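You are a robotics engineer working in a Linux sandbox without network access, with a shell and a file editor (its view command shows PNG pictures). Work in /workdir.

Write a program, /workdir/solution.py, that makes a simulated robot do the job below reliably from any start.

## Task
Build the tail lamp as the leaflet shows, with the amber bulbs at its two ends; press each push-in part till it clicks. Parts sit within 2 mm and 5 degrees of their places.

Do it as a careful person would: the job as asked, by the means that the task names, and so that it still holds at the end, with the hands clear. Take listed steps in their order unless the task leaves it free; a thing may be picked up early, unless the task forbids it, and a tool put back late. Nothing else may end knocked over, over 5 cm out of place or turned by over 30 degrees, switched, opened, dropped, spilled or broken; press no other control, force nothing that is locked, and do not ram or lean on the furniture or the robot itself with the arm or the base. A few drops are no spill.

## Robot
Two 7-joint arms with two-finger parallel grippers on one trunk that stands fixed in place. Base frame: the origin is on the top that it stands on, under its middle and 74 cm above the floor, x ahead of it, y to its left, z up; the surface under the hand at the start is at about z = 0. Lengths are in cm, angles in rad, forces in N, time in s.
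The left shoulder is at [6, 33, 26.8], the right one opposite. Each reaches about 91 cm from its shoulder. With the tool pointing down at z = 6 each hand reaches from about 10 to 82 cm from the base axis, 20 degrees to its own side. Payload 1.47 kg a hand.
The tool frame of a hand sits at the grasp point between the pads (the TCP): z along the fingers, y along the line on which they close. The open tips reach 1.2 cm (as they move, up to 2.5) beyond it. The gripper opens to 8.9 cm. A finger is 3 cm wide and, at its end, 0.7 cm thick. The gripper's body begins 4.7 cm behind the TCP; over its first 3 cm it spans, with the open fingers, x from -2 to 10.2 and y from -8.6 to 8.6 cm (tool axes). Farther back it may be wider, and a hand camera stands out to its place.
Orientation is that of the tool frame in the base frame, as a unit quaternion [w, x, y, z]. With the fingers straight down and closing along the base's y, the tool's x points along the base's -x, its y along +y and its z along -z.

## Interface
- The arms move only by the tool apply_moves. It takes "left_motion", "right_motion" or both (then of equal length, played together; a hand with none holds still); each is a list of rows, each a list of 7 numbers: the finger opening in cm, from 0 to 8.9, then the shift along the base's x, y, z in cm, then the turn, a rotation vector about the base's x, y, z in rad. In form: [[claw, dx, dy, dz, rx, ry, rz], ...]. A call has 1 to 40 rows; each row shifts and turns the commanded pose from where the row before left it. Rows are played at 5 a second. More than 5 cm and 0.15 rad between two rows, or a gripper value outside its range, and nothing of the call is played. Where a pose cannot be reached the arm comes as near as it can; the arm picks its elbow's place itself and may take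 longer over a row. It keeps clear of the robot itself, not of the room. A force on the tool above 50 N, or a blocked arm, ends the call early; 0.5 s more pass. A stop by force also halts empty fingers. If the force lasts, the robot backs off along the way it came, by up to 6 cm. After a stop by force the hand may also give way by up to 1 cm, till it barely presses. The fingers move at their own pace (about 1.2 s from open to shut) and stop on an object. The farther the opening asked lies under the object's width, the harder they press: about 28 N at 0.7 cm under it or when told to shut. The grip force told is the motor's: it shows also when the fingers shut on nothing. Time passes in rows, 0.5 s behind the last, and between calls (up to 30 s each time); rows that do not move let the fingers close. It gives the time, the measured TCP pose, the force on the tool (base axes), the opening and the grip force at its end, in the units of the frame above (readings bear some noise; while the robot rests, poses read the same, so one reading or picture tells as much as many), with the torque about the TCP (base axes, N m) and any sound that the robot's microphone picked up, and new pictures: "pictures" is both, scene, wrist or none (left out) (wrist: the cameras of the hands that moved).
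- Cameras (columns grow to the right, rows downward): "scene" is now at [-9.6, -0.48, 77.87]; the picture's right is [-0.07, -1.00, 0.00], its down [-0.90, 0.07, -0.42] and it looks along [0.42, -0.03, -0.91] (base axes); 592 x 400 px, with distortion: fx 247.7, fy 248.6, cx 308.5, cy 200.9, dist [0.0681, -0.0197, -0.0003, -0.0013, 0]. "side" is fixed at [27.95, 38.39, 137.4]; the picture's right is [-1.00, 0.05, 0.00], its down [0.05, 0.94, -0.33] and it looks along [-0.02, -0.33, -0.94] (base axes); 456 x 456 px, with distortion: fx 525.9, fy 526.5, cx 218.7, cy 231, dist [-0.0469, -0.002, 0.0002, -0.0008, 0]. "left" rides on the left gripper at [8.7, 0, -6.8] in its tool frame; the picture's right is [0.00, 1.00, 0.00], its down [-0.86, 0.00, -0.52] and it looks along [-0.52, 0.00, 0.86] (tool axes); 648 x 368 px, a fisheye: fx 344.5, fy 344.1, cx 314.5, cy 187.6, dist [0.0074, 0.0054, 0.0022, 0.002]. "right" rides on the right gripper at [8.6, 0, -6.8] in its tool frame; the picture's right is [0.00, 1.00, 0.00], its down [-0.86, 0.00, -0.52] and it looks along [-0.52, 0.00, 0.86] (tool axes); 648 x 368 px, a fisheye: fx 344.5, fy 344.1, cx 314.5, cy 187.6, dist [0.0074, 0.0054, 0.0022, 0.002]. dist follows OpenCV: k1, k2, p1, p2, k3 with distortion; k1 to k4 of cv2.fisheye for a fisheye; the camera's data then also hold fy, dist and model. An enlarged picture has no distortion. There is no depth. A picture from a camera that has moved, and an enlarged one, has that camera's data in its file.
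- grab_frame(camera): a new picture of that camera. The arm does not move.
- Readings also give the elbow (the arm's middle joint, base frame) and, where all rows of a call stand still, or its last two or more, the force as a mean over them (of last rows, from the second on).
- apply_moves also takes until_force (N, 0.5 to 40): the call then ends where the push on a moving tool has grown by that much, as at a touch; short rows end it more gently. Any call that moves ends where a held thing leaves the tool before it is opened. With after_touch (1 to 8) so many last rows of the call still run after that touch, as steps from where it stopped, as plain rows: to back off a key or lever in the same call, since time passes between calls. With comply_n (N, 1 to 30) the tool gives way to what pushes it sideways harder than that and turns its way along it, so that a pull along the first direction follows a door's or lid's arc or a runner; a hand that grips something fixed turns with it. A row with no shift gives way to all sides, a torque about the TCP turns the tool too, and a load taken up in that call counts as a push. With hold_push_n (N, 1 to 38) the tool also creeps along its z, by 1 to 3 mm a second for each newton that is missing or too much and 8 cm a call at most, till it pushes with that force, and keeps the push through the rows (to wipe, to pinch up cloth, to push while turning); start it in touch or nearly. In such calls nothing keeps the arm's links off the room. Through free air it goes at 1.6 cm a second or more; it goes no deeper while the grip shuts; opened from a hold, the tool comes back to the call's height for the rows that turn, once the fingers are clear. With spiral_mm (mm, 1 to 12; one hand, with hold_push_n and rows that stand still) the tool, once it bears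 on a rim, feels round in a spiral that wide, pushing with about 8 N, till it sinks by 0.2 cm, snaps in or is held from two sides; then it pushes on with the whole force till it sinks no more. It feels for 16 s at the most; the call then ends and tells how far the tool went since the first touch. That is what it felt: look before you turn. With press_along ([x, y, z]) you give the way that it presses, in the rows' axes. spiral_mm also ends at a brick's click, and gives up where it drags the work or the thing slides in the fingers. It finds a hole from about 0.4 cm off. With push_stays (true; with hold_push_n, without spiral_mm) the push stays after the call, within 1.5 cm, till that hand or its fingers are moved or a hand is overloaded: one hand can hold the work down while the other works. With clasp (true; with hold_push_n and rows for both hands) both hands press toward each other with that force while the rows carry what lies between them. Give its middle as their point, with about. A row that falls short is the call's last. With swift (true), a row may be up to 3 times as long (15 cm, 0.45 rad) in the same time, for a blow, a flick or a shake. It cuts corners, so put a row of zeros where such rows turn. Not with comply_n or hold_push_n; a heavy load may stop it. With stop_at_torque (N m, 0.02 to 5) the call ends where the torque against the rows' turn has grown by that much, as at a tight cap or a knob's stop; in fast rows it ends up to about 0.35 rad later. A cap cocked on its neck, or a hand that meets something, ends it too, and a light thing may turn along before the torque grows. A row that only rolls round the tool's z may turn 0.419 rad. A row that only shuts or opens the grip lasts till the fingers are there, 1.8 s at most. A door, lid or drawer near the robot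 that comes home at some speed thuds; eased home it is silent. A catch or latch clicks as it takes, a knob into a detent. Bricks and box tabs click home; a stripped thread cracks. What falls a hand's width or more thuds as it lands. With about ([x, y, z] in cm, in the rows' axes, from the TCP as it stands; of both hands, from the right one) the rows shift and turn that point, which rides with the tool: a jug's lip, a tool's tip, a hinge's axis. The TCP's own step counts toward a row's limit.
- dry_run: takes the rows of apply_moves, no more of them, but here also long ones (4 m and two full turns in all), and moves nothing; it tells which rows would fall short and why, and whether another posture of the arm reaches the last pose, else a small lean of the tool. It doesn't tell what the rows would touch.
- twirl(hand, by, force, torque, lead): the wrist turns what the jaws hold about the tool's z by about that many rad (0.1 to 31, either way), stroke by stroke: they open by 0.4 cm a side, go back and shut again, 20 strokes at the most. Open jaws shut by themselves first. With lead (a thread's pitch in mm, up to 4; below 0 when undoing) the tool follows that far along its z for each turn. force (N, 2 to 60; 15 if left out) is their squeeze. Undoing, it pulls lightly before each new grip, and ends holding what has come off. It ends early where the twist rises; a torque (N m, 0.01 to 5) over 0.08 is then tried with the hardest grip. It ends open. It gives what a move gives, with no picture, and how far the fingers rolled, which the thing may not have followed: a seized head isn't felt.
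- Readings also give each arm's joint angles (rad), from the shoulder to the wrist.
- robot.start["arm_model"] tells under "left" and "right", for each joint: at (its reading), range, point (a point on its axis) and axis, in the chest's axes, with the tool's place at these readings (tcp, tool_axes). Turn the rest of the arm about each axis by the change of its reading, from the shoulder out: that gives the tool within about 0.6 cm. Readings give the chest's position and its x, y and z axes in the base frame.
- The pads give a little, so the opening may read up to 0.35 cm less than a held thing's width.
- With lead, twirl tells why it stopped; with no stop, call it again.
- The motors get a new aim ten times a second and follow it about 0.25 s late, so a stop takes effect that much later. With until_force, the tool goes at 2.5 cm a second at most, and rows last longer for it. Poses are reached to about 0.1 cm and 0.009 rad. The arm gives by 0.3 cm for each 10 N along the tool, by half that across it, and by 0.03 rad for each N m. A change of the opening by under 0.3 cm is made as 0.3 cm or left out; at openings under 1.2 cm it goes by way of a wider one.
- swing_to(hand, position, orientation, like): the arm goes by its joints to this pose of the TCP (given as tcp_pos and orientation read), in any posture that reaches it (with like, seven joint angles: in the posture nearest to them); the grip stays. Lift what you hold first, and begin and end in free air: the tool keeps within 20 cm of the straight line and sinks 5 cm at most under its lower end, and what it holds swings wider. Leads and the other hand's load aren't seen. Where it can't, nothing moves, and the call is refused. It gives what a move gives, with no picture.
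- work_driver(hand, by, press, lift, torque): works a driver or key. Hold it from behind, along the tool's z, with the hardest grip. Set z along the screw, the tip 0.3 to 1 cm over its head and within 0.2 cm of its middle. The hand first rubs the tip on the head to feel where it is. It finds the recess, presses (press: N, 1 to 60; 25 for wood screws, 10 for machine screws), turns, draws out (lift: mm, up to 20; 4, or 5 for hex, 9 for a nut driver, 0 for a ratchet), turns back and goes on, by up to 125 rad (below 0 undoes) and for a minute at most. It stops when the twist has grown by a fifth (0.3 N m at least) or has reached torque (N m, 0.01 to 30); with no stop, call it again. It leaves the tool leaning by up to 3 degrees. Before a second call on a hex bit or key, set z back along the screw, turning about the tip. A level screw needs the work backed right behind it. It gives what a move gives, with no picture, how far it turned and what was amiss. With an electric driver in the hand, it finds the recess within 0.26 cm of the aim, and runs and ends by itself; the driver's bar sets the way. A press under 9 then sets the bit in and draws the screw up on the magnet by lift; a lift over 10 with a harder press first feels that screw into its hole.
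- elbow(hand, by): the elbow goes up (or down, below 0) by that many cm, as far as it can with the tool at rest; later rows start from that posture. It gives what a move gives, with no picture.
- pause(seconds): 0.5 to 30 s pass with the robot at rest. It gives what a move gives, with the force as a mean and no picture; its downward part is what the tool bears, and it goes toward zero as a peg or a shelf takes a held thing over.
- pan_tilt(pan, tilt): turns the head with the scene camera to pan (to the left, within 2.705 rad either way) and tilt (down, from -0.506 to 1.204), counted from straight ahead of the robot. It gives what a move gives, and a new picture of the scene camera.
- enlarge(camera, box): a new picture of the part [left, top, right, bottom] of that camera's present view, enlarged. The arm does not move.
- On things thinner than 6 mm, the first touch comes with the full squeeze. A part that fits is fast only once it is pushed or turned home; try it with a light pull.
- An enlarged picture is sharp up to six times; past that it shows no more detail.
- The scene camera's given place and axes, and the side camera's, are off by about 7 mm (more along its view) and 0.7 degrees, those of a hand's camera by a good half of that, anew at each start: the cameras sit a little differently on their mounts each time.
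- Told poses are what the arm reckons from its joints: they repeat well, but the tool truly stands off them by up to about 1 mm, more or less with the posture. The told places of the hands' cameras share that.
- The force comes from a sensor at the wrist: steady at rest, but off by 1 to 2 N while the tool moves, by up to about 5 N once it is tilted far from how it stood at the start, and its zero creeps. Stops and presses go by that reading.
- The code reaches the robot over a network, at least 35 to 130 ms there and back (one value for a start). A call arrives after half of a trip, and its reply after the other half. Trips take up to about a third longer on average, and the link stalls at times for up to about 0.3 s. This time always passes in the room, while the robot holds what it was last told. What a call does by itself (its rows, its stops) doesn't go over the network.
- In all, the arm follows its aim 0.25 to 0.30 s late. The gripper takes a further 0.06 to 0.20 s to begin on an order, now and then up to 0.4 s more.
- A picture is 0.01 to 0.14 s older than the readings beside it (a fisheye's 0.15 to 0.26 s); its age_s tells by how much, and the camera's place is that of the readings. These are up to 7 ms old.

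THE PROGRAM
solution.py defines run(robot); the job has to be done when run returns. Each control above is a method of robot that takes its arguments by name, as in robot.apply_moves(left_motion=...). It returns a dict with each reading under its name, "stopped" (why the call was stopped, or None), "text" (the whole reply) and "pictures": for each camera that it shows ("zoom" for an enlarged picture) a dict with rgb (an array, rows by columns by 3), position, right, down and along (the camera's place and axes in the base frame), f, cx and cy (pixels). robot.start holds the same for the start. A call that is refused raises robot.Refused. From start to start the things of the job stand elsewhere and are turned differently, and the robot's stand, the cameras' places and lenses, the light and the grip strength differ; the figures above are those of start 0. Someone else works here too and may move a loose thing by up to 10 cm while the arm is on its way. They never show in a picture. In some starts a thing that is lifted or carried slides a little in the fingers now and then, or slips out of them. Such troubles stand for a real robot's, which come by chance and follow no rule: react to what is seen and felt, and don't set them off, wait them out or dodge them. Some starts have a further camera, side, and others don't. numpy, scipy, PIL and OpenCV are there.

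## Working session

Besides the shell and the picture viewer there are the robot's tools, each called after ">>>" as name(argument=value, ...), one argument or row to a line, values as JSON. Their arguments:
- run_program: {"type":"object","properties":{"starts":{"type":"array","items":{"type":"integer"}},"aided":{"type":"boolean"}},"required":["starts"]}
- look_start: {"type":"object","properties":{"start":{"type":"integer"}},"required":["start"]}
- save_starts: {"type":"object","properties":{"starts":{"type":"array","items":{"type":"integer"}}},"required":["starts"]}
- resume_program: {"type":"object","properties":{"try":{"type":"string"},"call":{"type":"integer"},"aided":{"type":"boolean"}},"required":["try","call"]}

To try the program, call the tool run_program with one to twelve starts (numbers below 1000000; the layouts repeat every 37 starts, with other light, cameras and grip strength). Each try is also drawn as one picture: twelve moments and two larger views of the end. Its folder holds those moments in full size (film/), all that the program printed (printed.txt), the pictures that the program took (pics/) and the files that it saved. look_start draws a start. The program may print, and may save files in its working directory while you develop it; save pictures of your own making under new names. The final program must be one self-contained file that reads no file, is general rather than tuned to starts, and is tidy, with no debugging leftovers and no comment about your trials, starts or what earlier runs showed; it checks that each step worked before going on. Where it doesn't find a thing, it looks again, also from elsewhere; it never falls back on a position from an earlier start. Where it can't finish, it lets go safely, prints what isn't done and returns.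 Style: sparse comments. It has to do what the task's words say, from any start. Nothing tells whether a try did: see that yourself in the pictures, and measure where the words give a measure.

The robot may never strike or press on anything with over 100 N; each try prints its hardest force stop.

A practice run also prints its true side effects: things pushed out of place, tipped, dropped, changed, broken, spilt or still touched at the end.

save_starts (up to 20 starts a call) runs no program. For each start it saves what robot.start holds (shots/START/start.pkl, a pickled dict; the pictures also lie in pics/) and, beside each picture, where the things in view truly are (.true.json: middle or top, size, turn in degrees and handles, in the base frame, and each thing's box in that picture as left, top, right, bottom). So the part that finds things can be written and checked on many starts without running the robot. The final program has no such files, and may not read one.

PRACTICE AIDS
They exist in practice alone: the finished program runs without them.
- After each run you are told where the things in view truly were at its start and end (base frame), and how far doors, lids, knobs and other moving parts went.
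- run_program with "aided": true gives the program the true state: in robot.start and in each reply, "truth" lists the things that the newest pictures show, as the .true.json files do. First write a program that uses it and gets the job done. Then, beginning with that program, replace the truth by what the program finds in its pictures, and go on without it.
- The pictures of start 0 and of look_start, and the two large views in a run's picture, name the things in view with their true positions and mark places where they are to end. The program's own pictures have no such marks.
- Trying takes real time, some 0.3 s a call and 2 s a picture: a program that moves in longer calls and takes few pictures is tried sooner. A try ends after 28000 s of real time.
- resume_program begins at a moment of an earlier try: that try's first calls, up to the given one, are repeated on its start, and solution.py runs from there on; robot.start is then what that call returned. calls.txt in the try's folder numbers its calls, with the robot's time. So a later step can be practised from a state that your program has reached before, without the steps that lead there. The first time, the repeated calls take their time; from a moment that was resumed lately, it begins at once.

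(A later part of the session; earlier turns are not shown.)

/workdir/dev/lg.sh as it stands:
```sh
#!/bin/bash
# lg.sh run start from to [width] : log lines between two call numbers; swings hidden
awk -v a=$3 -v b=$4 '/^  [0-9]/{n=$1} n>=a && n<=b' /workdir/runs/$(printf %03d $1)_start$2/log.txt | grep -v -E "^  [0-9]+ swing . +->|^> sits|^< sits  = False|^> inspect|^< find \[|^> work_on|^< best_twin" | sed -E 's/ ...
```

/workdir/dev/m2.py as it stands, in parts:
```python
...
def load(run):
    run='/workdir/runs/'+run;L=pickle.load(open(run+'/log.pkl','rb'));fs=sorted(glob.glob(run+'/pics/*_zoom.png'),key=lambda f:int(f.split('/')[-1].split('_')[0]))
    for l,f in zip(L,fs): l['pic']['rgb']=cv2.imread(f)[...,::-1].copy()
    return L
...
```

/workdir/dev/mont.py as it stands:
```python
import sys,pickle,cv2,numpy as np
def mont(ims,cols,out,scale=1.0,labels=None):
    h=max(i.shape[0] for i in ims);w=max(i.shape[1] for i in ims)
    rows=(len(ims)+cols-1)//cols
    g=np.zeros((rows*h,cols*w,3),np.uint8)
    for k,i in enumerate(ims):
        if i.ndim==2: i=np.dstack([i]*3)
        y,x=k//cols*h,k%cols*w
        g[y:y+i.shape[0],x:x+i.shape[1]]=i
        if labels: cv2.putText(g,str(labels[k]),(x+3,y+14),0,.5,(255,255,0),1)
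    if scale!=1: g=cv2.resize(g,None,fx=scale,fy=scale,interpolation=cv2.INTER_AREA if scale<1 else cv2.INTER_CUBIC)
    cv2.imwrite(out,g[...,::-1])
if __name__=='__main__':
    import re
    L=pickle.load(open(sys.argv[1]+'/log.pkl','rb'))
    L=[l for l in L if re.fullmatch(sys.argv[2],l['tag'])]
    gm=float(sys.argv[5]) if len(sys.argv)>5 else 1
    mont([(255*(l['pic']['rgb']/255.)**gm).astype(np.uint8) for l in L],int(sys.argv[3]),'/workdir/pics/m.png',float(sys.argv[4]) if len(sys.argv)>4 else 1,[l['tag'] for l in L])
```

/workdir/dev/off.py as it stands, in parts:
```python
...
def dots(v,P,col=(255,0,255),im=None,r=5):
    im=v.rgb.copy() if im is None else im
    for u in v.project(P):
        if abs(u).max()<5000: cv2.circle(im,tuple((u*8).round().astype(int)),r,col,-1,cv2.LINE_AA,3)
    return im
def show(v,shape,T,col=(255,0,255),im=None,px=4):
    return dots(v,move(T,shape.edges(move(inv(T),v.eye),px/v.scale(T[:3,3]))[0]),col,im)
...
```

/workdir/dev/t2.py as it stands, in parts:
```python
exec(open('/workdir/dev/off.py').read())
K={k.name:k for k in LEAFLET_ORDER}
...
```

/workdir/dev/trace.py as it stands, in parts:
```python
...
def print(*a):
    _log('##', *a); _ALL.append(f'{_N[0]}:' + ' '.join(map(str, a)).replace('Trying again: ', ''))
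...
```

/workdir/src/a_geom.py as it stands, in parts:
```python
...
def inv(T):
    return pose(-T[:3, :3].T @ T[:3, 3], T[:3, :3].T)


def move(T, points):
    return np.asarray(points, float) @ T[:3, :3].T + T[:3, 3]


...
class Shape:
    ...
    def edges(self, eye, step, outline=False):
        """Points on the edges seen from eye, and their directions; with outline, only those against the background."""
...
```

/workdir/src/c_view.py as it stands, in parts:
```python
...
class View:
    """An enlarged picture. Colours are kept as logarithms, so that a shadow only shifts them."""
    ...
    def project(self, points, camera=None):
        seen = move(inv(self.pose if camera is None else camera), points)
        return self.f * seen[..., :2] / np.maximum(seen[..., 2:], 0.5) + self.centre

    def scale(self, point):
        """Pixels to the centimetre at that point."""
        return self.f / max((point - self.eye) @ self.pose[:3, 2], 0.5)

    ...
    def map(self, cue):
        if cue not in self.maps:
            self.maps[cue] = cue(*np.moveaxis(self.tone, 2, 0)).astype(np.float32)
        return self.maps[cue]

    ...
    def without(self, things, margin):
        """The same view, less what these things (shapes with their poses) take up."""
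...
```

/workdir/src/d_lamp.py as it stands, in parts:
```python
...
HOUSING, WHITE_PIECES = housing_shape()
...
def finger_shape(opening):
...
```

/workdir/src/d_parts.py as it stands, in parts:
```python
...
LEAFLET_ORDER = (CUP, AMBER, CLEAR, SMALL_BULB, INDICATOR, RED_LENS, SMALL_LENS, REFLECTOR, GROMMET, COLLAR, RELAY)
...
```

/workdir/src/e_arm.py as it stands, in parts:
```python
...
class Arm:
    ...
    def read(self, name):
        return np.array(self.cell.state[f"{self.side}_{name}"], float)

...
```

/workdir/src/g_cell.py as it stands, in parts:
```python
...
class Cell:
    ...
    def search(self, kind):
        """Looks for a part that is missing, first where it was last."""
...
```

```bash
cd /workdir && sed -i 's/| grep -v -E "^  \[0-9\]+ swing . +->|/| grep -v -E "${H:-^  [0-9]+ swing . +->}|/' dev/lg.sh && H=zzz dev/lg.sh 17 10 612 640; echo; H=zzz dev/lg.sh 17 4 255 270; echo;  H=zzz dev/lg.sh 17 4 668 678
```

```text
 613 swing r -> [29.57 -4.98 12.28] t1 F[-0.1 -0.6 -1 ] w5.80 g27 
 614 r [0 0 -4.57]  -> [29.57 -5 7.65] t1 F[0.1 -0.4 -1 ] w5.80 g27 
< find_held V116 = <red lens [0.07 0.02 1.36] t178 y-180 s0.74> moved [-0.08 0.02 -0.05] [-0.01 0.01 0 ]
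< refit_housing [V116] = [{[29.46 -4.9 0.03] t0 y-177} 0.64] moved [-0.01 0.11 0.03] 0.002
 616 r [-0.09 0.1 -1.6 ]  -> [29.49 -4.9 6.68] t1 F[0.7 -0.6 0.2] w5.80 g27 STOP touch 
 617 r [0 0 0] hold_push_n=29 -> [29.53 -4.9 6.38] t1 F[-3.2 -4.5 30.7] w5.80 g28 HEARD snap 
 618 r [0 0 0] hold_push_n=2 -> [29.52 -4.93 6.39] t1 F[9 8.2 -10.9] w5.80 g27 
 619 r [0 0 0] -> [29.53 -4.92 6.38] t1 F[-0.1 -0.3 -0.5] w6.41 g0 
 620 r [0 0 4.82] -> [29.27 -5.14 11.3 ] t1 F[-0.1 -0.6 0 ] w6.41 g0 
< insert = True
< work_on = True
 621 r [0 0 0] -> [29.28 -5.14 11.29] t1 F[-0.2 -0.6 -0.1] w8.87 g0 
 622 swing r -> [46.67 -21.15 37.37] t31 F[-0.1 -0.6 -0.3] w8.87 g0 
 623 swing r -> [20.6 -31.94 13.33] t32 F[0 -0.2 -0.2] w8.87 g0 
 626 swing r -> [22.76 -31.76 12.71] t17 F[0 -0.1 -0.3] w8.87 g0 
 629 swing r -> [21.93 -36.86 14.2 ] t32 F[0.1 -0.4 -0.2] w8.87 g0 
< inspect = [right [V117 V118 V119]] <small lens [16.22 -33.31 1.18] t92 y109 s0.50>
< direct <small lens [16.22 -33.31 1.18] t92 y109 s0.50> {[29.16 0.44 2.85] t0 y-177} = None
< direct <small lens [16.22 -33.31 1.18] t92 y109 s0.50> {[29.16 0.44 2.85] t0 y-177} = None
> restage right <small lens [16.22 -33.31 1.18] t92 y109 s0.50> {[0 -5.34 2.85] t0 y0}
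< direct <small lens [32.4 -19.05 2.1 ] t90 y60 s1.00> {[29.16 0.44 2.85] t0 y-177} = None
< direct <small lens [32.4 -19.05 2.1 ] t90 y30 s1.00> {[29.16 0.44 2.85] t0 y-177} = None
< direct <small lens [32.4 -19.05 2.1 ] t90 y-120 s1.00> {[29.16 0.44 2.85] t0 y-177} = [1.82 {[0 -0.78 3.7 ] t160 y-90} 4.20 {[29.16 0.44 2.65] t0 y-177}] pitch 20 tip [0 0.03 1.47] pick tilt 70
> pick right <small lens [16.22 -33.31 1.18] t92 y109 s0.50> {[0 -1.88 -0.06] t40 y-90} 4.20
 632 r [0 0 0] -> [21.93 -36.85 14.17] t32 F[0.1 -0.5 -0.1] w4.88 g0 
 633 swing_to REFUSED it found no way there; nothing moved
 633 swing r -> [21.93 -36.85 14.17] t32 F[0.1 -0.5 -0.1] w4.88 g0 
 634 swing r -> [20.28 -34.51 12.89] t40 F[0.3 -0.4 -0.2] w4.88 g0 
 635 swing_to REFUSED it found no way there; nothing moved
 635 swing r -> [20.28 -34.51 12.89] t40 F[0.3 -0.4 -0.2] w4.88 g0 
 636 swing r -> [19.18 -33.6 12.24] t44 F[-0.1 -0.4 -0.2] w4.88 g0 
 637 swing_to REFUSED it found no way there; nothing moved
 637 swing r -> [19.18 -33.6 12.24] t44 F[-0.1 -0.4 -0.2] w4.88 g0 
## Trying again: the arm found no way.
 638 r [0 0 0] -> [19.16 -33.61 12.23] t44 F[0.2 -0.6 -0.1] w8.87 g0 
 639 swing r -> [21.98 -37 14.23] t31 F[0.3 -0.6 -0.5] w8.87 g0 

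 257 swing l -> [41.17 14.29 12.29] t0 F[0 0.1 0.3] w8.87 g0 
< inspect = [left [V58 V59 V60]] <amber bulb [40.02 12.09 0.98] t90 y89 s1.00>
< direct <amber bulb [40.02 12.09 0.98] t90 y89 s1.00> {[24.08 -3.7 2.9 ] t0 y178} = [4.06 {[-1.42 -0.4 4.44] t160 y-164} 1.95 {[24.08 -3.7 3.12] t0 y178}] pitch 20 tip [-0.6 -0.17 2.09] pick tilt 70
> pick left <amber bulb [40.02 12.09 0.98] t90 y89 s1.00> {[-1.42 -0.4 4.44] t160 y-164} 1.95
 260 l [0 0 0] -> [41.18 14.3 12.24] t0 F[-0.1 0 0.1] w2.68 g0 
 261 swing l -> [42.19 27.61 18.84] t37 F[-0.4 0.3 0 ] w2.68 g0 
 262 swing l -> [42.97 33.33 17.38] t67 F[-0.4 0.1 0 ] w2.68 g0 
 263 swing l -> [47.44 29.26 18.58] t85 F[-0.6 0.2 0 ] w2.68 g0 
 264 swing_to REFUSED it found no way there; nothing moved
 264 swing l -> [47.44 29.26 18.58] t85 F[-0.6 0.2 0 ] w2.68 g0 
 265 swing l -> [43.63 21.3 11.69] t76 F[-0.2 0.2 -0.3] w2.68 g0 
 266 swing_to REFUSED it found no way there; nothing moved
 266 swing l -> [43.63 21.3 11.69] t76 F[-0.2 0.2 -0.3] w2.68 g0 
 267 swing l -> [40.63 16.75 10.13] t72 F[-0.1 0.2 -0.1] w2.68 g0 
 268 swing_to REFUSED it found no way there; nothing moved
 268 swing l -> [40.63 16.75 10.13] t72 F[-0.1 0.2 -0.1] w2.68 g0 
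## Trying again: the arm found no way.
 269 l [0 0 1] -> [40.7 16.79 11.13] t72 F[-0.2 0.3 -0.1] w2.68 g0 
 270 l [0 0 0] -> [40.69 16.79 11.11] t72 F[-0.2 0.6 -0.2] w8.87 g0 

 668 l [0 0 0] -> [20.18 41.65 13.17] t17 F[-0.1 0.2 0.3] w2.75 g0 
 669 swing l -> [37.46 40.22 42.18] t19 F[-0.3 0.1 0.2] w2.75 g0 
 670 swing l -> [37.67 38.36 23.36] t46 F[0 0.3 0.7] w2.75 g0 
 671 swing l -> [34.81 36.16 27.5 ] t70 F[-0.3 0.1 0.4] w2.75 g0 
 672 swing_to REFUSED it found no way there; nothing moved
 672 swing l -> [34.81 36.16 27.5 ] t70 F[-0.3 0.1 0.4] w2.75 g0 
 673 swing l -> [21.26 35.15 19.16] t57 F[-0.3 0.3 0.3] w2.75 g0 
 674 swing_to REFUSED it found no way there; nothing moved
 674 swing l -> [21.26 35.15 19.16] t57 F[-0.3 0.3 0.3] w2.75 g0 
 675 swing l -> [18.32 36.19 15.14] t42 F[-0.2 0.2 0.3] w2.75 g0 
 676 swing_to REFUSED it found no way there; nothing moved
 676 swing l -> [18.32 36.19 15.14] t42 F[-0.2 0.2 0.3] w2.75 g0 
 677 swing_to REFUSED it found no way there; nothing moved
 677 swing l -> [18.32 36.19 15.14] t42 F[-0.2 0.2 0.3] w2.75 g0 
## Trying again: the arm found no way.
 678 l [0 0 0] -> [18.31 36.18 15.14] t42 F[-0.2 0.3 0.5] w8.87 g0 
```

```bash
cd /workdir && grep -h "hold_push_n=2 " runs/017_start*/log.txt | sed -E 's/.*F\[([^]]*)\].*/\1/' | awk '{printf "%d,%d,%d ", $1,$2,$3}' | cut -c1-700; echo; dev/lg.sh 17 4 515 531 170; echo ....; dev/lg.sh 17 4 560 665 170 | grep -v -E "^ [0-9]+ . \[0 0 (0|[0-9.]+ ?)\] ->"
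```

```text
0,0,3 0,0,0 0,0,2 0,0,0 1,0,3 0,0,3 0,0,0 2,-2,1 0,-3,0 0,0,3 1,0,2 0,0,3 0,0,3 2,1,1 0,-1,3 9,8,-10 0,0,0 0,0,3 1,0,0 0,0,3 3,-2,-1 2,-1,1 0,0,1 1,0,2 0,0,2 0,0,2 2,-1,0 0,0,2 1,-1,2 2,-1,1 1,3,0 2,0,2 2,4,-3 0,0,0 0,0,0 0,0,0 0,0,0 1,-1,2 0,0,3 0,0,3 0,0,2 0,0,0 1,-1,1 0,0,1 0,0,0 0,0,2 0,0,0 1,-2,0 2,0,2 1,0,2 0,2,1 2,0,2 0,0,1 0,0,1 2,1,1 0,0,2 0,0,3 0,0,0 1,0,3 1,-1,2 0,0,0 0,0,2 0,-1,2 0,0,1 0,0,1 0,0,1 0,0,3 0,0,2 0,0,1 0,0,3 0,0,3 0,0,3 0,0,3 0,0,2 0,0,3 0,0,2 0,0,3 0,0,3 0,0,3 0,0,2 0,0,1 0,0,3 0,0,1 0,0,1 0,0,1 0,0,1 0,0,3 0,0,1 0,0,1 0,0,0 0,0,0 1,-1,1 0,0,2 0,-1,2 0,0,2 2,-1,1 -1,0,4 0,0,1 0,2,2 2,1,0 

 515 r [0 0 7.73] -> [51 -40.58 12.12] t2 F[0.2 -0.6 0.3] w4.19 g28 
< find_held V102 = <small lens [0.33 -0.13 1.61] t179 y-90 s0.88> moved [0.35 -0.13 -0.25] [0.02 0.01 0 ]
> insert right {[0 -5.34 2.85] t0 y0}
 520 r [0 0 -4.57]  -> [33.8 0.96 7.3 ] t1 F[0.3 -0.3 0.5] w4.19 g27 
< find_held V103 = <small lens [0.36 -0.12 1.6 ] t179 y-90 s0.75> moved [0.03 0.01 -0.01] [0 0.01 0 ]
< refit_housing [V103] = [{[33.5 -4.1 0.07] t0 y178} 0.62] moved [-0.05 -0.04 0.07] 0.003
 522 r [-0.03 -0.05 -1.51]  -> [33.8 0.89 7.01] t1 F[0.4 -0.2 1.1] w4.19 g27 STOP touch 
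 523 r [0 0 0] hold_push_n=8 spiral_mm=3 -> [33.65 1.28 6.5 ] t2 F[0.2 -0.8 2.3] w4.19 g27 STOP it sank and bears again, or is held from two sides [-0.17, 0.37, -0.49]
 524 r [0 0 0] hold_push_n=2 -> [33.64 1.28 6.5 ] t2 F[0.6 -0.5 1.1] w4.19 g28 
 525 r [0 0 0.8] -> [33.62 1.29 7.27] t2 F[0.4 -0.3 0.4] w4.19 g27 
< find_held V104 = <small lens [0.37 -0.14 1.58] t178 y-90 s0.78> moved [0.01 -0.02 -0.02] [0 0 0]
< refit_housing [V104] = [{[33.5 -4.08 0.04] t0 y178} 0.59] moved [0 0.03 0.04] 0.001
 527 r [0.1 -0.36 -1.46]  -> [33.75 0.95 6.91] t2 F[0.1 -0.3 1.2] w4.19 g27 STOP touch 
 528 r [0 0 0] hold_push_n=8 spiral_mm=3 -> [33.75 1.27 6.45] t2 F[-0.6 -1.1 2.7] w4.19 g27 STOP it sank and bears again, or is held from two sides [-0.01, 0.3, -0.48]
 529 r [0 0 0] hold_push_n=2 -> [33.75 1.27 6.45] t2 F[-0.7 -0.8 1.8] w4.19 g27 
 530 r [0 0 0.8] -> [33.76 1.27 7.19] t2 F[0.5 0 0.3] w4.19 g27 
## Trying again: the small lens does not find its seat.
 531 r [0 0 4.63] -> [33.76 1.34 11.85] t2 F[0.1 -0.2 0.2] w4.19 g28 
> put_aside right
> set_down right {[33.48 11.28 3.19] t178 y-90}
....
 560 r [0 0 0] hold_push_n=2 -> [33.73 1.31 6.36] t3 F[2.4 1.9 1.6] w4.19 g27 
< insert = True
< work_on = True
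< inspect = [right [V110 V111 V112]] <round reflector [44.41 -42.75 0.93] t1 y0 s0.52>
< direct <round reflector [44.41 -42.75 0.93] t1 y0 s0.52> {[39.53 1.06 1.85] t0 y178} = [2.04 {[0 0 3.79] t180 y87} 3.14 {[39.53 1.06 1.65] t0 y1}] pitch -0 tip [0 0 1.3
> pick right <round reflector [44.41 -42.75 0.93] t1 y0 s0.52> {[0 0 3.79] t180 y87} 3.14
 575 r [0 0 -7.4]  -> [44.42 -42.68 3.85] t1 F[0.6 -0.1 0.1] w3.80 g0 
< find_held V113 = <round reflector [0.17 -0.03 2.6 ] t179 y87 s0.92> moved [0.2 -0.03 -0.33] [0 0.02 0 ]
> insert right {[-5.84 -5.34 1.85] t0 y0}
 582 r [0 0 -5.15]  -> [39.52 1.23 7.04] t1 F[0.4 -0.2 -0.3] w3.17 g27 
< find_held V114 = <round reflector [0.19 -0.04 2.6 ] t179 y87 s0.56> moved [0.02 -0.01 0 ] [0 0 0]
< refit_housing [V114] = [{[33.53 -4.15 0 ] t0 y178} 0.49] moved [-0.02 -0.03 0.01] 0.005
 584 r [0.01 0.02 -1.96]  -> [39.51 1.19 6.61] t1 F[0.6 0.1 0.4] w3.17 g28 STOP touch 
 585 r [0 0 0] hold_push_n=8 spiral_mm=3 -> [39.39 0.88 5.7 ] t1 F[0.6 -0.3 1.6] w3.17 g27 STOP it sank and bears again, or is held from two sides [-0.17, -0.33, -0.89]
 586 r [0 0 0] hold_push_n=5 -> [39.43 0.92 5.69] t1 F[-0.5 -1.5 5 ] w3.17 g28 
 587 r [0 0 0] hold_push_n=2 -> [39.43 0.85 5.7 ] t1 F[0.4 -0.2 2.3] w3.17 g28 
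< insert = False
> press right round reflector {[-5.84 -5.34 1.85] t0 y0}
 592 r [0 0 -5.43]  -> [39.57 1.06 6.28] t0 F[0.5 -0.1 0.8] w0.00 g22 STOP touch 
 593 r [0 0 0] hold_push_n=29 -> [39.55 1.1 6.09] t1 F[-1.1 -0.4 25.3] w0.00 g22 HEARD snap 
 594 r [0 0 0] hold_push_n=2 -> [39.3 0.79 6.14] t0 F[0.8 -0.9 3.6] w0.00 g22 
< press = [True -0.02]
< work_on = True
< inspect = [right [V115 V116 V117]] <round reflector [25.92 -31.66 1.83] t0 y0 s0.50>
< direct <round reflector [25.92 -31.66 1.83] t0 y0 s0.50> {[27.84 1.35 1.85] t0 y178} = [2.71 {[-0.04 -0.01 3.6 ] t160 y-171} 3.14 {[27.84 1.35 2.09] t0 y-101}] pitch -2
> pick right <round reflector [25.92 -31.66 1.83] t0 y0 s0.50> {[-0.04 -0.01 3.6 ] t160 y-171} 3.14
 608 r [0 0 -7.08]  -> [25.9 -31.65 4.51] t20 F[0.2 -0.4 0.2] w3.83 g0 
< find_held V118 = <round reflector [-0.68 -0.05 2.23] t162 y-170 s0.93> moved [0.24 -0.05 -0.28] [-0.01 0.03 -0.01]
> insert right {[5.84 -5.34 1.85] t0 y0}
## Trying again: the round reflector cannot be fitted as it is held.
> put_aside right
> set_down right {[31.94 9.83 2.84] t127 y-0}
 614 swing_to REFUSED it found no way there; nothing moved
 618 r [0 0 -10.1]  -> [31.97 9.88 3.19] t53 F[0.9 1.5 1.5] w3.20 g27 STOP touch 
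< inspect = [right [V119 V120 V121]] <round reflector [33.32 9.91 0.9 ] t38 y3 s1.00>
< direct <round reflector [33.32 9.91 0.9 ] t38 y3 s1.00> {[27.84 1.35 1.85] t0 y178} = [2.42 {[0.2 -0.02 3.34] t180 y-7} 3.14 {[27.84 1.35 2.09] t0 y96}] pitch -0 tip [0
> pick right <round reflector [33.32 9.91 0.9 ] t38 y3 s1.00> {[0.2 -0.02 3.34] t180 y-7} 3.14
 636 r [0 0 -8.69]  -> [32.03 10.05 3.08] t38 F[0.5 1.2 0.3] w3.83 g0 
< find_held V122 = <round reflector [-0.23 -0.01 2.39] t179 y-7 s0.78> moved [0.08 -0.01 -0.12] [-0.02 0 0 ]
> insert right {[5.84 -5.34 1.85] t0 y0}
 644 r [0 0 -5.15]  -> [27.87 1.6 6.78] t1 F[0.7 0.3 -0.2] w3.11 g27 
< find_held V123 = <round reflector [-0.22 -0.05 2.39] t179 y-7 s0.61> moved [0.01 -0.04 0.01] [0.01 0.01 0 ]
< refit_housing [V123] = [{[33.53 -4.08 0.06] t0 y178} 0.59] moved [0.03 0.11 0.05] -0.006
 646 r [0.06 0.11 -1.88]  -> [27.91 1.72 5.38] t1 F[0.6 0.5 -0.1] w3.11 g28 STOP touch 
 647 r [0 0 0] hold_push_n=5 -> [27.93 1.76 5.36] t1 F[-0.6 -0.1 4.9] w3.11 g27 
 648 r [0 0 0] hold_push_n=2 -> [27.91 1.72 5.37] t1 F[0.8 0.4 0.5] w3.11 g27 
< insert = False
> press right round reflector {[5.84 -5.34 1.85] t0 y0}
 653 r [0 0 -5.43]  -> [27.88 1.5 6.24] t0 F[0.5 0.2 0.1] w0.00 g23 STOP touch 
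 654 r [0 0 0] hold_push_n=29 -> [27.89 1.51 6.06] t0 F[-1.6 -0.7 25.8] w0.00 g22 HEARD snap 
 655 r [0 0 0] hold_push_n=2 -> [27.67 1.2 6.11] t0 F[1 0.5 3 ] w0.00 g22 
< press = [True -0.05]
< work_on = True
< inspect = [left [V124 V125 V126]] <grommet [18.27 37.75 0.95] t13 y-1 s0.40>
< direct <grommet [18.27 37.75 0.95] t13 y-1 s0.40> {[47.92 -4.56 1.45] t0 y178} = None
< direct <grommet [18.27 37.75 0.95] t13 y-1 s0.40> {[47.92 -4.56 1.45] t0 y178} = None
> restage left <grommet [18.27 37.75 0.95] t13 y-1 s0.40> {[-14.4 0 1.45] t0 y0}
< direct <grommet [33.3 13.5 0.93] t0 y-42 s1.00> {[47.92 -4.56 1.45] t0 y178} = [2.05 {[0 0 3.41] t180 y180} 2.06 {[47.92 -4.56 1.69] t0 y178}] pitch -0 tip [0 0 0.9] pi
> pick left <grommet [18.27 37.75 0.95] t13 y-1 s0.40> {[0.97 0.2 3.1 ] t150 y12} 2.06
```

```bash
cd /workdir && sed -n 60,153p src/c_view.py; cat dev/m2.py | head -50
```

```text
    return values.reshape(-1, *image.shape[2:])[:len(flat)].reshape(np.shape(pixels)[:-1] + image.shape[2:])


def paint(image, clouds, value=1):
    for cloud in clouds:
        cv2.fillConvexPoly(image, cv2.convexHull(np.round(np.clip(cloud, -4000, 4000) * 16).astype(np.int32)), value, cv2.LINE_8, 4)
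    return image


def blur(image, sigma):
    return cv2.GaussianBlur(image, (0, 0), sigma)


def ramp(value, zero, one):
    return np.clip((value - zero) / (one - zero), 0, 1)


def balance(views):
    """The tint and level that bring the table to its standard green."""
    r, g, b = np.vstack([view.tone[::4, ::4].reshape(-1, 3) for view in views]).T
    green = (r - g < -0.12) & (b - g < -0.05) & (g > 3.8)
    return np.array([np.median((r - g)[green]) + 0.23, 0, np.median((b - g)[green]) + 0.15]) + np.percentile(g[green], 90) - 5


class Match:
    """The picture's edges nearest to those that a shape at T would show; with a cue, where that cue drops outward."""

    def __init__(self, view, shape, T, reach, cue=None):
        self.view = view
        scale = view.scale(move(T, shape.middle))
        points, ways = shape.edges(move(inv(T), view.eye), max(shape.radius / 60, 4 / scale), bool(cue))
        pixels = view.project(move(T, points))
        ways = unit(view.project(move(T, points + 0.01 * ways)) - pixels)
        seen = view.sees(pixels)
        self.points, pixels, ways = points[seen], pixels[seen], ways[seen]
        self.normals = np.c_[-ways[:, 1], ways[:, 0]]
        self.reach = max(reach * scale, 1.5)
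        across = np.arange(-np.ceil(self.reach) - 1.5, np.ceil(self.reach) + 1.6, 0.5)
        lines = pixels[:, None] + across[:, None] * self.normals[:, None]
        profile = sum(sample(view.map(cue) if cue else view.tone, lines + k * ways[:, None]) for k in (-1.5, 0, 1.5)) / 3
        step = profile[:, 4:] - profile[:, :-4]
        steep = np.maximum(step, 0) if cue else np.sqrt(step.mean(2) ** 2 + 4 * step.var(2))
        across = across[3:-3]
        peaks = (steep[:, 1:-1] >= steep[:, 2:]) & (steep[:, 1:-1] > steep[:, :-2])
        liking = peaks * np.sqrt(np.minimum(steep[:, 1:-1], 0.5)) * np.exp(-0.5 * (across / (0.6 * self.reach)) ** 2)
        row, k = np.arange(len(pixels)), liking.argmax(1)
        a, b, c = steep[row, k], steep[row, k + 1], steep[row, k + 2]
        self.offsets = across[k] + np.clip(0.25 * (a - c) / np.minimum(a - 2 * b + c, -1e-6), -0.5, 0.5)
        self.targets = pixels + self.offsets[:, None] * self.normals
        self.weights = ramp(b, 0.012, 0.07) * (liking.max(1) > 0)

    def errors(self, T, camera=None):
        return ((self.view.project(move(T, self.points), camera) - self.targets) * self.normals).sum(1)


def solve(errors, matches, spread, start=None):
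    """Robust least squares for a step whose parts are expected within spread of zero."""
    x = np.zeros(len(spread)) if start is None else start
    weights = np.concatenate([m.weights for m in matches])
    reach = np.concatenate([np.full(len(m.weights), m.reach) for m in matches])
    base = errors(x)
    J = np.stack([(errors(x + 1e-4 * e) - base) / 1e-4 for e in np.eye(len(x))], 1)
    step, prior = np.zeros(len(x)), 1 / np.square(spread)
    for k in range(7):
        width = np.maximum(reach / (1.2 + 0.6 * k), 0.6)
        w = 0.3 * weights / (1 + ((base + J @ step) / width) ** 2) ** 2
        step = -np.linalg.solve(J.T @ (J * w[:, None]) + np.diag(prior), J.T @ (w * base) + prior * x)
    return x + step


def fit(views, looks, T, spread, reaches, about=None, swell=1e-5):
    """Moves shapes, each with its cue, onto the pictures' edges.

    The spread is in the axes of the pose about; swell is the share by which the shapes' size may be off."""
    middle = pose(looks[0][0].middle)
    about = T @ middle if about is None else about
    held = inv(about) @ T

    def errors(x):
        swollen = nudged(about, x[:6]) @ held @ middle @ np.diag([1 + x[6]] * 3 + [1]) @ inv(middle)
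        return np.concatenate([m.errors(swollen) for m in matches])

    x = np.zeros(7)
    for reach in reaches:
        matches = [Match(view, shape, nudged(about, x[:6]) @ held, reach, cue) for view in views for shape, cue in looks]
        x = solve(errors, matches, np.r_[spread, swell], x)
    return nudged(about, x[:6]) @ held


def agreement(views, looks, T, within=0.05):
    """The share of the shapes' edges that the pictures show."""
    matches = [Match(view, shape, T, 2 * within, cue) for view in views for shape, cue in looks]
    shown = np.concatenate([m.weights * np.exp(-(2 * m.offsets / m.reach) ** 2) for m in matches])
    return shown.sum() / max(len(shown), 20)
# montage from runs without rgb in the log: m2.py run regex cols scale [gamma]
import sys,re,pickle,cv2,glob,numpy as np
sys.path.insert(0,'/workdir/dev')
from mont import mont
def load(run):
    run='/workdir/runs/'+run;L=pickle.load(open(run+'/log.pkl','rb'));fs=sorted(glob.glob(run+'/pics/*_zoom.png'),key=lambda f:int(f.split('/')[-1].split('_')[0]))
    for l,f in zip(L,fs): l['pic']['rgb']=cv2.imread(f)[...,::-1].copy()
    return L
if __name__=='__main__':
    L=[l for l in load(sys.argv[1]) if re.search(sys.argv[2],l['tag'])]
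    gm=float(sys.argv[5]) if len(sys.argv)>5 else 1
    mont([(255*(l['pic']['rgb']/255.)**gm).astype(np.uint8) for l in L],int(sys.argv[3]),'/workdir/pics/m.png',float(sys.argv[4]),[l['tag'] for l in L])
```

```bash
cd /workdir && cat > dev/holds.py <<'EOF'
import re,sys,glob,collections,numpy as np
np.set_printoptions(precision=2,suppress=True,linewidth=200)
D=collections.defaultdict(list)
for f in sorted(glob.glob(f'/workdir/runs/{int(sys.argv[1]):03d}_start*/log.txt')):
    L=open(f).read().split('\n'); s=f.split('start')[1].split('/')[0]; first=False; cur=None
    for l in L:
        if l.startswith('> pick'): first=True
        m=re.match(r'< find_held (V\d+) = <([a-z ]+) \[.*s([\d.]+)> moved \[([^\]]*)\]',l)
        if m and first:
            first=False; cur=[s,m[1],np.array(m[4].split(),float),'']; D[m[2]].append(cur)
        m=re.search(r'spiral_mm.*\[([^\]]*)\]$',l)
        if m and cur and not cur[3]:
            v=np.array(m[1].split(','),float); cur[3]=f'S{np.hypot(*v[:2]):.2f}'
for k,v in D.items():
    a=np.array([c[2] for c in v]); print(k,len(v),'med',np.median(a,0),'sd',a.std(0),' '.join(f'{c[0]}{c[1]}:{c[2][0]:.2f},{c[2][2]:.2f}{c[3]}' for c in v if c[3] or np.abs(c[2]).max()>.22))
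EOF
python3 dev/holds.py 17; grep -h "^< calibrate" runs/017_start*/log.txt | sed -E 's/.*\}\] //; s/np.float64//g' | cut -c1-100
```

```text
reflector cup 20 med [ 0.08  0.   -0.1 ] sd [0.05 0.05 0.03] 
amber bulb 9 med [-0.02  0.01 -0.06] sd [0.03 0.05 0.02] 10V53:-0.02,-0.04S0.06 12V53:0.04,-0.02S0.16 9V58:-0.07,-0.09S0.02
clear bulb 11 med [ 0.23  0.01 -0.33] sd [0.19 0.06 0.19] 10V71:0.26,-0.35S0.01 12V63:0.69,-0.80 12V72:0.31,-0.33S0.38 12V83:0.16,-0.34 12V87:0.27,-0.28S0.22 4V72:0.02,-0.10S0.08 4V77:0.25,-0.34S0.19 9V63:0.13,-0.31S0.10 9V68:0.23,-0.42S0.02
small bulb 5 med [ 0.02  0.01 -0.09] sd [0.05 0.03 0.13] 10V92:0.12,-0.26 10V99:0.02,-0.33S0.28 9V73:-0.03,-0.09S0.12
indicator lens 11 med [ 0.11 -0.03  0.  ] sd [0.12 0.07 0.16] 10V110:-0.12,-0.02S0.31 12V97:0.32,0.17S0.16 12V102:0.25,-0.13S0.23 4V87:0.20,0.13S0.31 4V92:-0.03,-0.00S0.29 9V78:-0.03,-0.01S0.27 9V84:0.13,-0.08S0.15 9V93:0.11,0.50
red lens 3 med [-0.02 -0.01 -0.01] sd [0.01 0.01 0.03] 4V97:0.01,-0.01S0.03
small lens 2 med [ 0.19 -0.08 -0.12] sd [0.15 0.05 0.12] 4V102:0.35,-0.25S0.41 4V108:0.04,-0.00S0.30
round reflector 3 med [ 0.2  -0.03 -0.28] sd [0.07 0.02 0.09] 4V113:0.20,-0.33S0.37 4V118:0.24,-0.28
grommet 4 med [ 0.04  0.   -0.14] sd [0.07 0.01 0.11] 4V130:0.14,-0.22S0.36 4V152:0.02,-0.09S0.27
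steel collar 11 med [ 0.    0.01 -0.03] sd [0.04 0.01 0.02] 4V173:0.04,-0.03S0.31 4V180:0.03,-0.03S0.36 4V187:0.01,-0.03S0.34 4V194:-0.01,-0.06S0.34 4V200:0.02,-0.03S0.37 4V207:0.05,0.01S0.36 4V214:-0.00,-0.04S0.33 4V221:-0.12,-0.08S0.34 4V228:-0.04,-0.06S0.32 4V235:-0.02,-0.02S0.31
[-0.08  0.13 -0.13  0.    0.01  0.  ] agree [(0.76), (0.7), (0.67), (0.69)] 0.4s
[0.3  0.42 0.35 0.   0.   0.  ] agree [(0.72), (0.69), (0.69), (0.75)] 0.5s
[ 0.06 -0.25 -0.33  0.01  0.    0.  ] agree [(0.8), (0.81), (0.8), (0.78)] 0.5s
[ 0.36  0.28  0.22  0.    0.01 -0.  ] agree [(0.65), (0.61), (0.61), (0.61)] 0.5s
[-0.15 -0.29  0.25  0.   -0.   -0.  ] agree [(0.72), (0.69), (0.7), (0.62)] 0.5s
[ 0.19  0.07 -0.72 -0.   -0.01 -0.  ] agree [(0.75), (0.67), (0.71), (0.73)] 0.5s
[-0.27 -0.14  0.06  0.    0.    0.  ] agree [(0.76), (0.71), (0.67), (0.73)] 0.6s
[ 0.17 -0.02  0.01 -0.    0.    0.  ] agree [(0.77), (0.77), (0.71), (0.77)] 0.4s
[-0.07  0.3  -0.37  0.   -0.   -0.  ] agree [(0.64), (0.56), (0.5), (0.63)] 0.4s
[-0.2   0.64  0.05 -0.    0.    0.  ] agree [(0.72), (0.69), (0.63), (0.7)] 0.4s
```

```bash
cd /workdir && cat dev/off.py | head -70; sed -n 1,58p src/c_view.py; grep -n "def refit_housing" -A14 src/d_lamp.py
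```

```text
# offline loader
import sys,pickle,glob,json,time,os
for f in('a_geom','b_kin','c_view','c_cues','d_lamp','d_parts','d_find','e_arm','f_plan'):
    if os.path.exists(f'/workdir/src/{f}.py'): exec(compile(open(f'/workdir/src/{f}.py').read(),f,'exec'))
sys.path.insert(0,'/workdir/dev')
from mont import mont
from m2 import load
np.set_printoptions(precision=3,suppress=True,linewidth=170)
SETS={**{s:f'007_start{s}' for s in(0,1,3)},**{s:f'009_start{s}' for s in(2,4,7,8,9,10,11,13,16,17)}}
def truth(s):
    seen={}
    for f in glob.glob(f'/workdir/shots/{s%37}/pics/*.true.json'):
        for t in json.load(open(f))['things']: seen[(t['name'],tuple(t['centre']))]=t
    return list(seen.values())
def mkview(l,mount=np.eye(4),white=np.zeros(3)):
    v=View(l['pic'],mount,white);v.rgb=l['pic']['rgb'];v.tag=l['tag']
    if l['cam']!='scene': v=v.without([(finger_shape(l['state'][l['cam']+'_gripper_width']),v.told@inv(CAMERA))],.15 if mount[0,3] else .8)
    return v
def dots(v,P,col=(255,0,255),im=None,r=5):
    im=v.rgb.copy() if im is None else im
    for u in v.project(P):
        if abs(u).max()<5000: cv2.circle(im,tuple((u*8).round().astype(int)),r,col,-1,cv2.LINE_AA,3)
    return im
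def show(v,shape,T,col=(255,0,255),im=None,px=4):
    return dots(v,move(T,shape.edges(move(inv(T),v.eye),px/v.scale(T[:3,3]))[0]),col,im)
M=pickle.load(open('/workdir/dev/mounts.pkl','rb'))
def survey(s,h,L=None):
    L=L or load(SETS[s]);ls=[l for l in L if l['tag'].startswith('S'+h)]
    w=balance([View(l['pic']) for l in ls]);vs=[mkview(l,M[s,h][0],w) for l in ls]
    return [v.without([(HOUSING,M[s,h][1])]+fixtures(room_of(s,L)),.3) for v in vs]
def room_of(s,L):
    w=balance([View(L[1]['pic'])]);r=Room();measure_room(r,mkview(L[0],white=w),mkview(L[1],white=w));return r


# ---------------------------------------------------------------- pictures

class View:
    """An enlarged picture. Colours are kept as logarithms, so that a shadow only shifts them."""

    def __init__(self, picture, mount=np.eye(4), white=np.zeros(3)):
        U, _, W = np.linalg.svd(np.c_[picture["right"], picture["down"], picture["along"]])
        self.told = pose(picture["position"], U @ W)
        self.pose = self.told @ mount
        self.f, self.centre = picture["f"], np.array([picture["cx"], picture["cy"]])
        self.size = np.array(picture["rgb"].shape[1::-1])
        self.tone = (np.log(cv2.GaussianBlur(picture["rgb"].astype(np.float32), (0, 0), 0.8) + 10) - white).astype(np.float32)
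        self.free = np.ones(self.tone.shape[:2], np.uint8)
        self.maps = {}

    @property
    def eye(self):
        return self.pose[:3, 3]

    def project(self, points, camera=None):
        seen = move(inv(self.pose if camera is None else camera), points)
        return self.f * seen[..., :2] / np.maximum(seen[..., 2:], 0.5) + self.centre

    def scale(self, point):
        """Pixels to the centimetre at that point."""
        return self.f / max((point - self.eye) @ self.pose[:3, 2], 0.5)

    def ground(self, pixels, z=0.0):
        rays = np.c_[(np.atleast_2d(pixels) - self.centre) / self.f, np.ones(len(np.atleast_2d(pixels)))] @ self.pose[:3, :3].T
        return self.eye + rays * (z - self.eye[2]) / np.minimum(rays[:, 2:], -0.05)

    def map(self, cue):
        if cue not in self.maps:
            self.maps[cue] = cue(*np.moveaxis(self.tone, 2, 0)).astype(np.float32)
        return self.maps[cue]

    def sees(self, pixels):
        return sample(self.free, pixels, cv2.BORDER_CONSTANT) > 0

    def without(self, things, margin):
        """The same view, less what these things (shapes with their poses) take up."""
        view = copy.copy(self)
        view.free = self.free.copy()
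        for shape, T in things:
            clouds = [move(T, s.corners) for s in shape.solids]
            ahead = [c[(c - self.eye) @ self.pose[:3, 2] > 0.5] for c in clouds]
            taken = paint(np.zeros_like(self.free), [self.project(c) for c in ahead if len(c)])
            if taken.any():
                reach = min(1 + int(margin * self.scale(move(T, shape.middle))), 40)
                view.free &= 1 - cv2.dilate(taken, np.ones((2 * reach + 1,) * 2, np.uint8))
        return view


def sample(image, pixels, border=cv2.BORDER_REPLICATE):
    flat = np.asarray(pixels, np.float32).reshape(-1, 2)
    padded = np.resize(flat, (len(flat) // 512 + 1, 512, 2)) if len(flat) else np.zeros((1, 512, 2), np.float32)
148:def refit_housing(views, T, place):
149-    """The housing's pose as these views show it round a place on it, and how well they do."""
150-    looks, about, found = [(HOUSING, None)], T @ pose(place), []
151-    for reaches in ((0.15, 0.1, 0.07), (0.6, 0.35, 0.15, 0.07)):
152-        near = fit(views, looks, T, (0.3, 0.3, 0.03, 0.002, 0.002, 0.015), reaches, about)
153-        found.append((near, agreement(views, looks, near)))
154-    return max(found, key=lambda f: f[1])
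```

```bash
cd /workdir && cat > dev/lv.py <<'EOF'
# views of a real run: R=Run(17,4); v=R.view(102); python dev/lv.py run start:V,V,.. [start:V..] [c=cols] [s=scale] [crop=cm]
exec(open('/workdir/dev/off.py').read())
KINDS={k.name:k for k in LEAFLET_ORDER}
class Run:
    def __init__(s,run,start):
        d=f'/workdir/runs/{run:03d}_start{start}';s.L=pickle.load(open(d+'/log.pkl','rb'));s.start=start
        s.fs=sorted(glob.glob(d+'/pics/*_zoom.png'),key=lambda f:int(f.split('/')[-1].split('_')[0]))
    def view(s,n):
        l=s.L[n];rgb=cv2.imread(s.fs[n])[...,::-1].copy()
        v=View({**l['pic'],'rgb':rgb},l['mount'],l['white']).without([(finger_shape(l['width']),l['tool'])],.1);v.rgb=rgb;v.l=l;v.n=n
        return v
def overlay(v,fits=None,crop=0,gamma=.8):
    im=(255*(v.rgb/255.)**gamma).astype(np.uint8);c=None
    for name,T in v.l['fits'] if fits is None else fits:
        if name=='housing': im=dots(v,move(T,HOUSING.edges(move(inv(T),v.eye),9/v.scale(T[:3,3]))[0]),(0,255,255),im,6)
        else:
            k=KINDS[name];im=show(v,k.shape,T,(255,0,255),im,8);c=move(T,k.shape.middle) if c is None else c
            for sh,_ in k.marks: im=show(v,sh,T,(0,255,0),im,12)
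    if crop and c is not None:
        z=im.shape[0]/(2*crop*v.scale(c));u=v.project(c)
        im=cv2.warpAffine(im,np.array([[z,0,im.shape[1]/2-z*u[0]],[0,z,im.shape[0]/2-z*u[1]]]),im.shape[1::-1],flags=cv2.INTER_CUBIC)
    return im
if __name__=='__main__' and sys.argv[0].endswith('lv.py'):
    o=dict(a.split('=') for a in sys.argv[2:] if '=' in a);ims=[];tags=[]
    for a in sys.argv[2:]:
        if ':' in a:
            R=Run(int(sys.argv[1]),int(a.split(':')[0]))
            for n in map(int,a.split(':')[1].split(',')):
                ims.append(overlay(R.view(n),[] if 'raw' in o else None,float(o.get('crop',0)),float(o.get('g',.8))));tags.append(f'{R.start}:{n}')
    mont(ims,int(o.get('c',3)),'/workdir/pics/m.png',float(o.get('s',.7)),tags)
EOF
python3 dev/lv.py 17 4:102,103,113,87 9:78,79 c=3 s=.75
```

```text
(no output)
```

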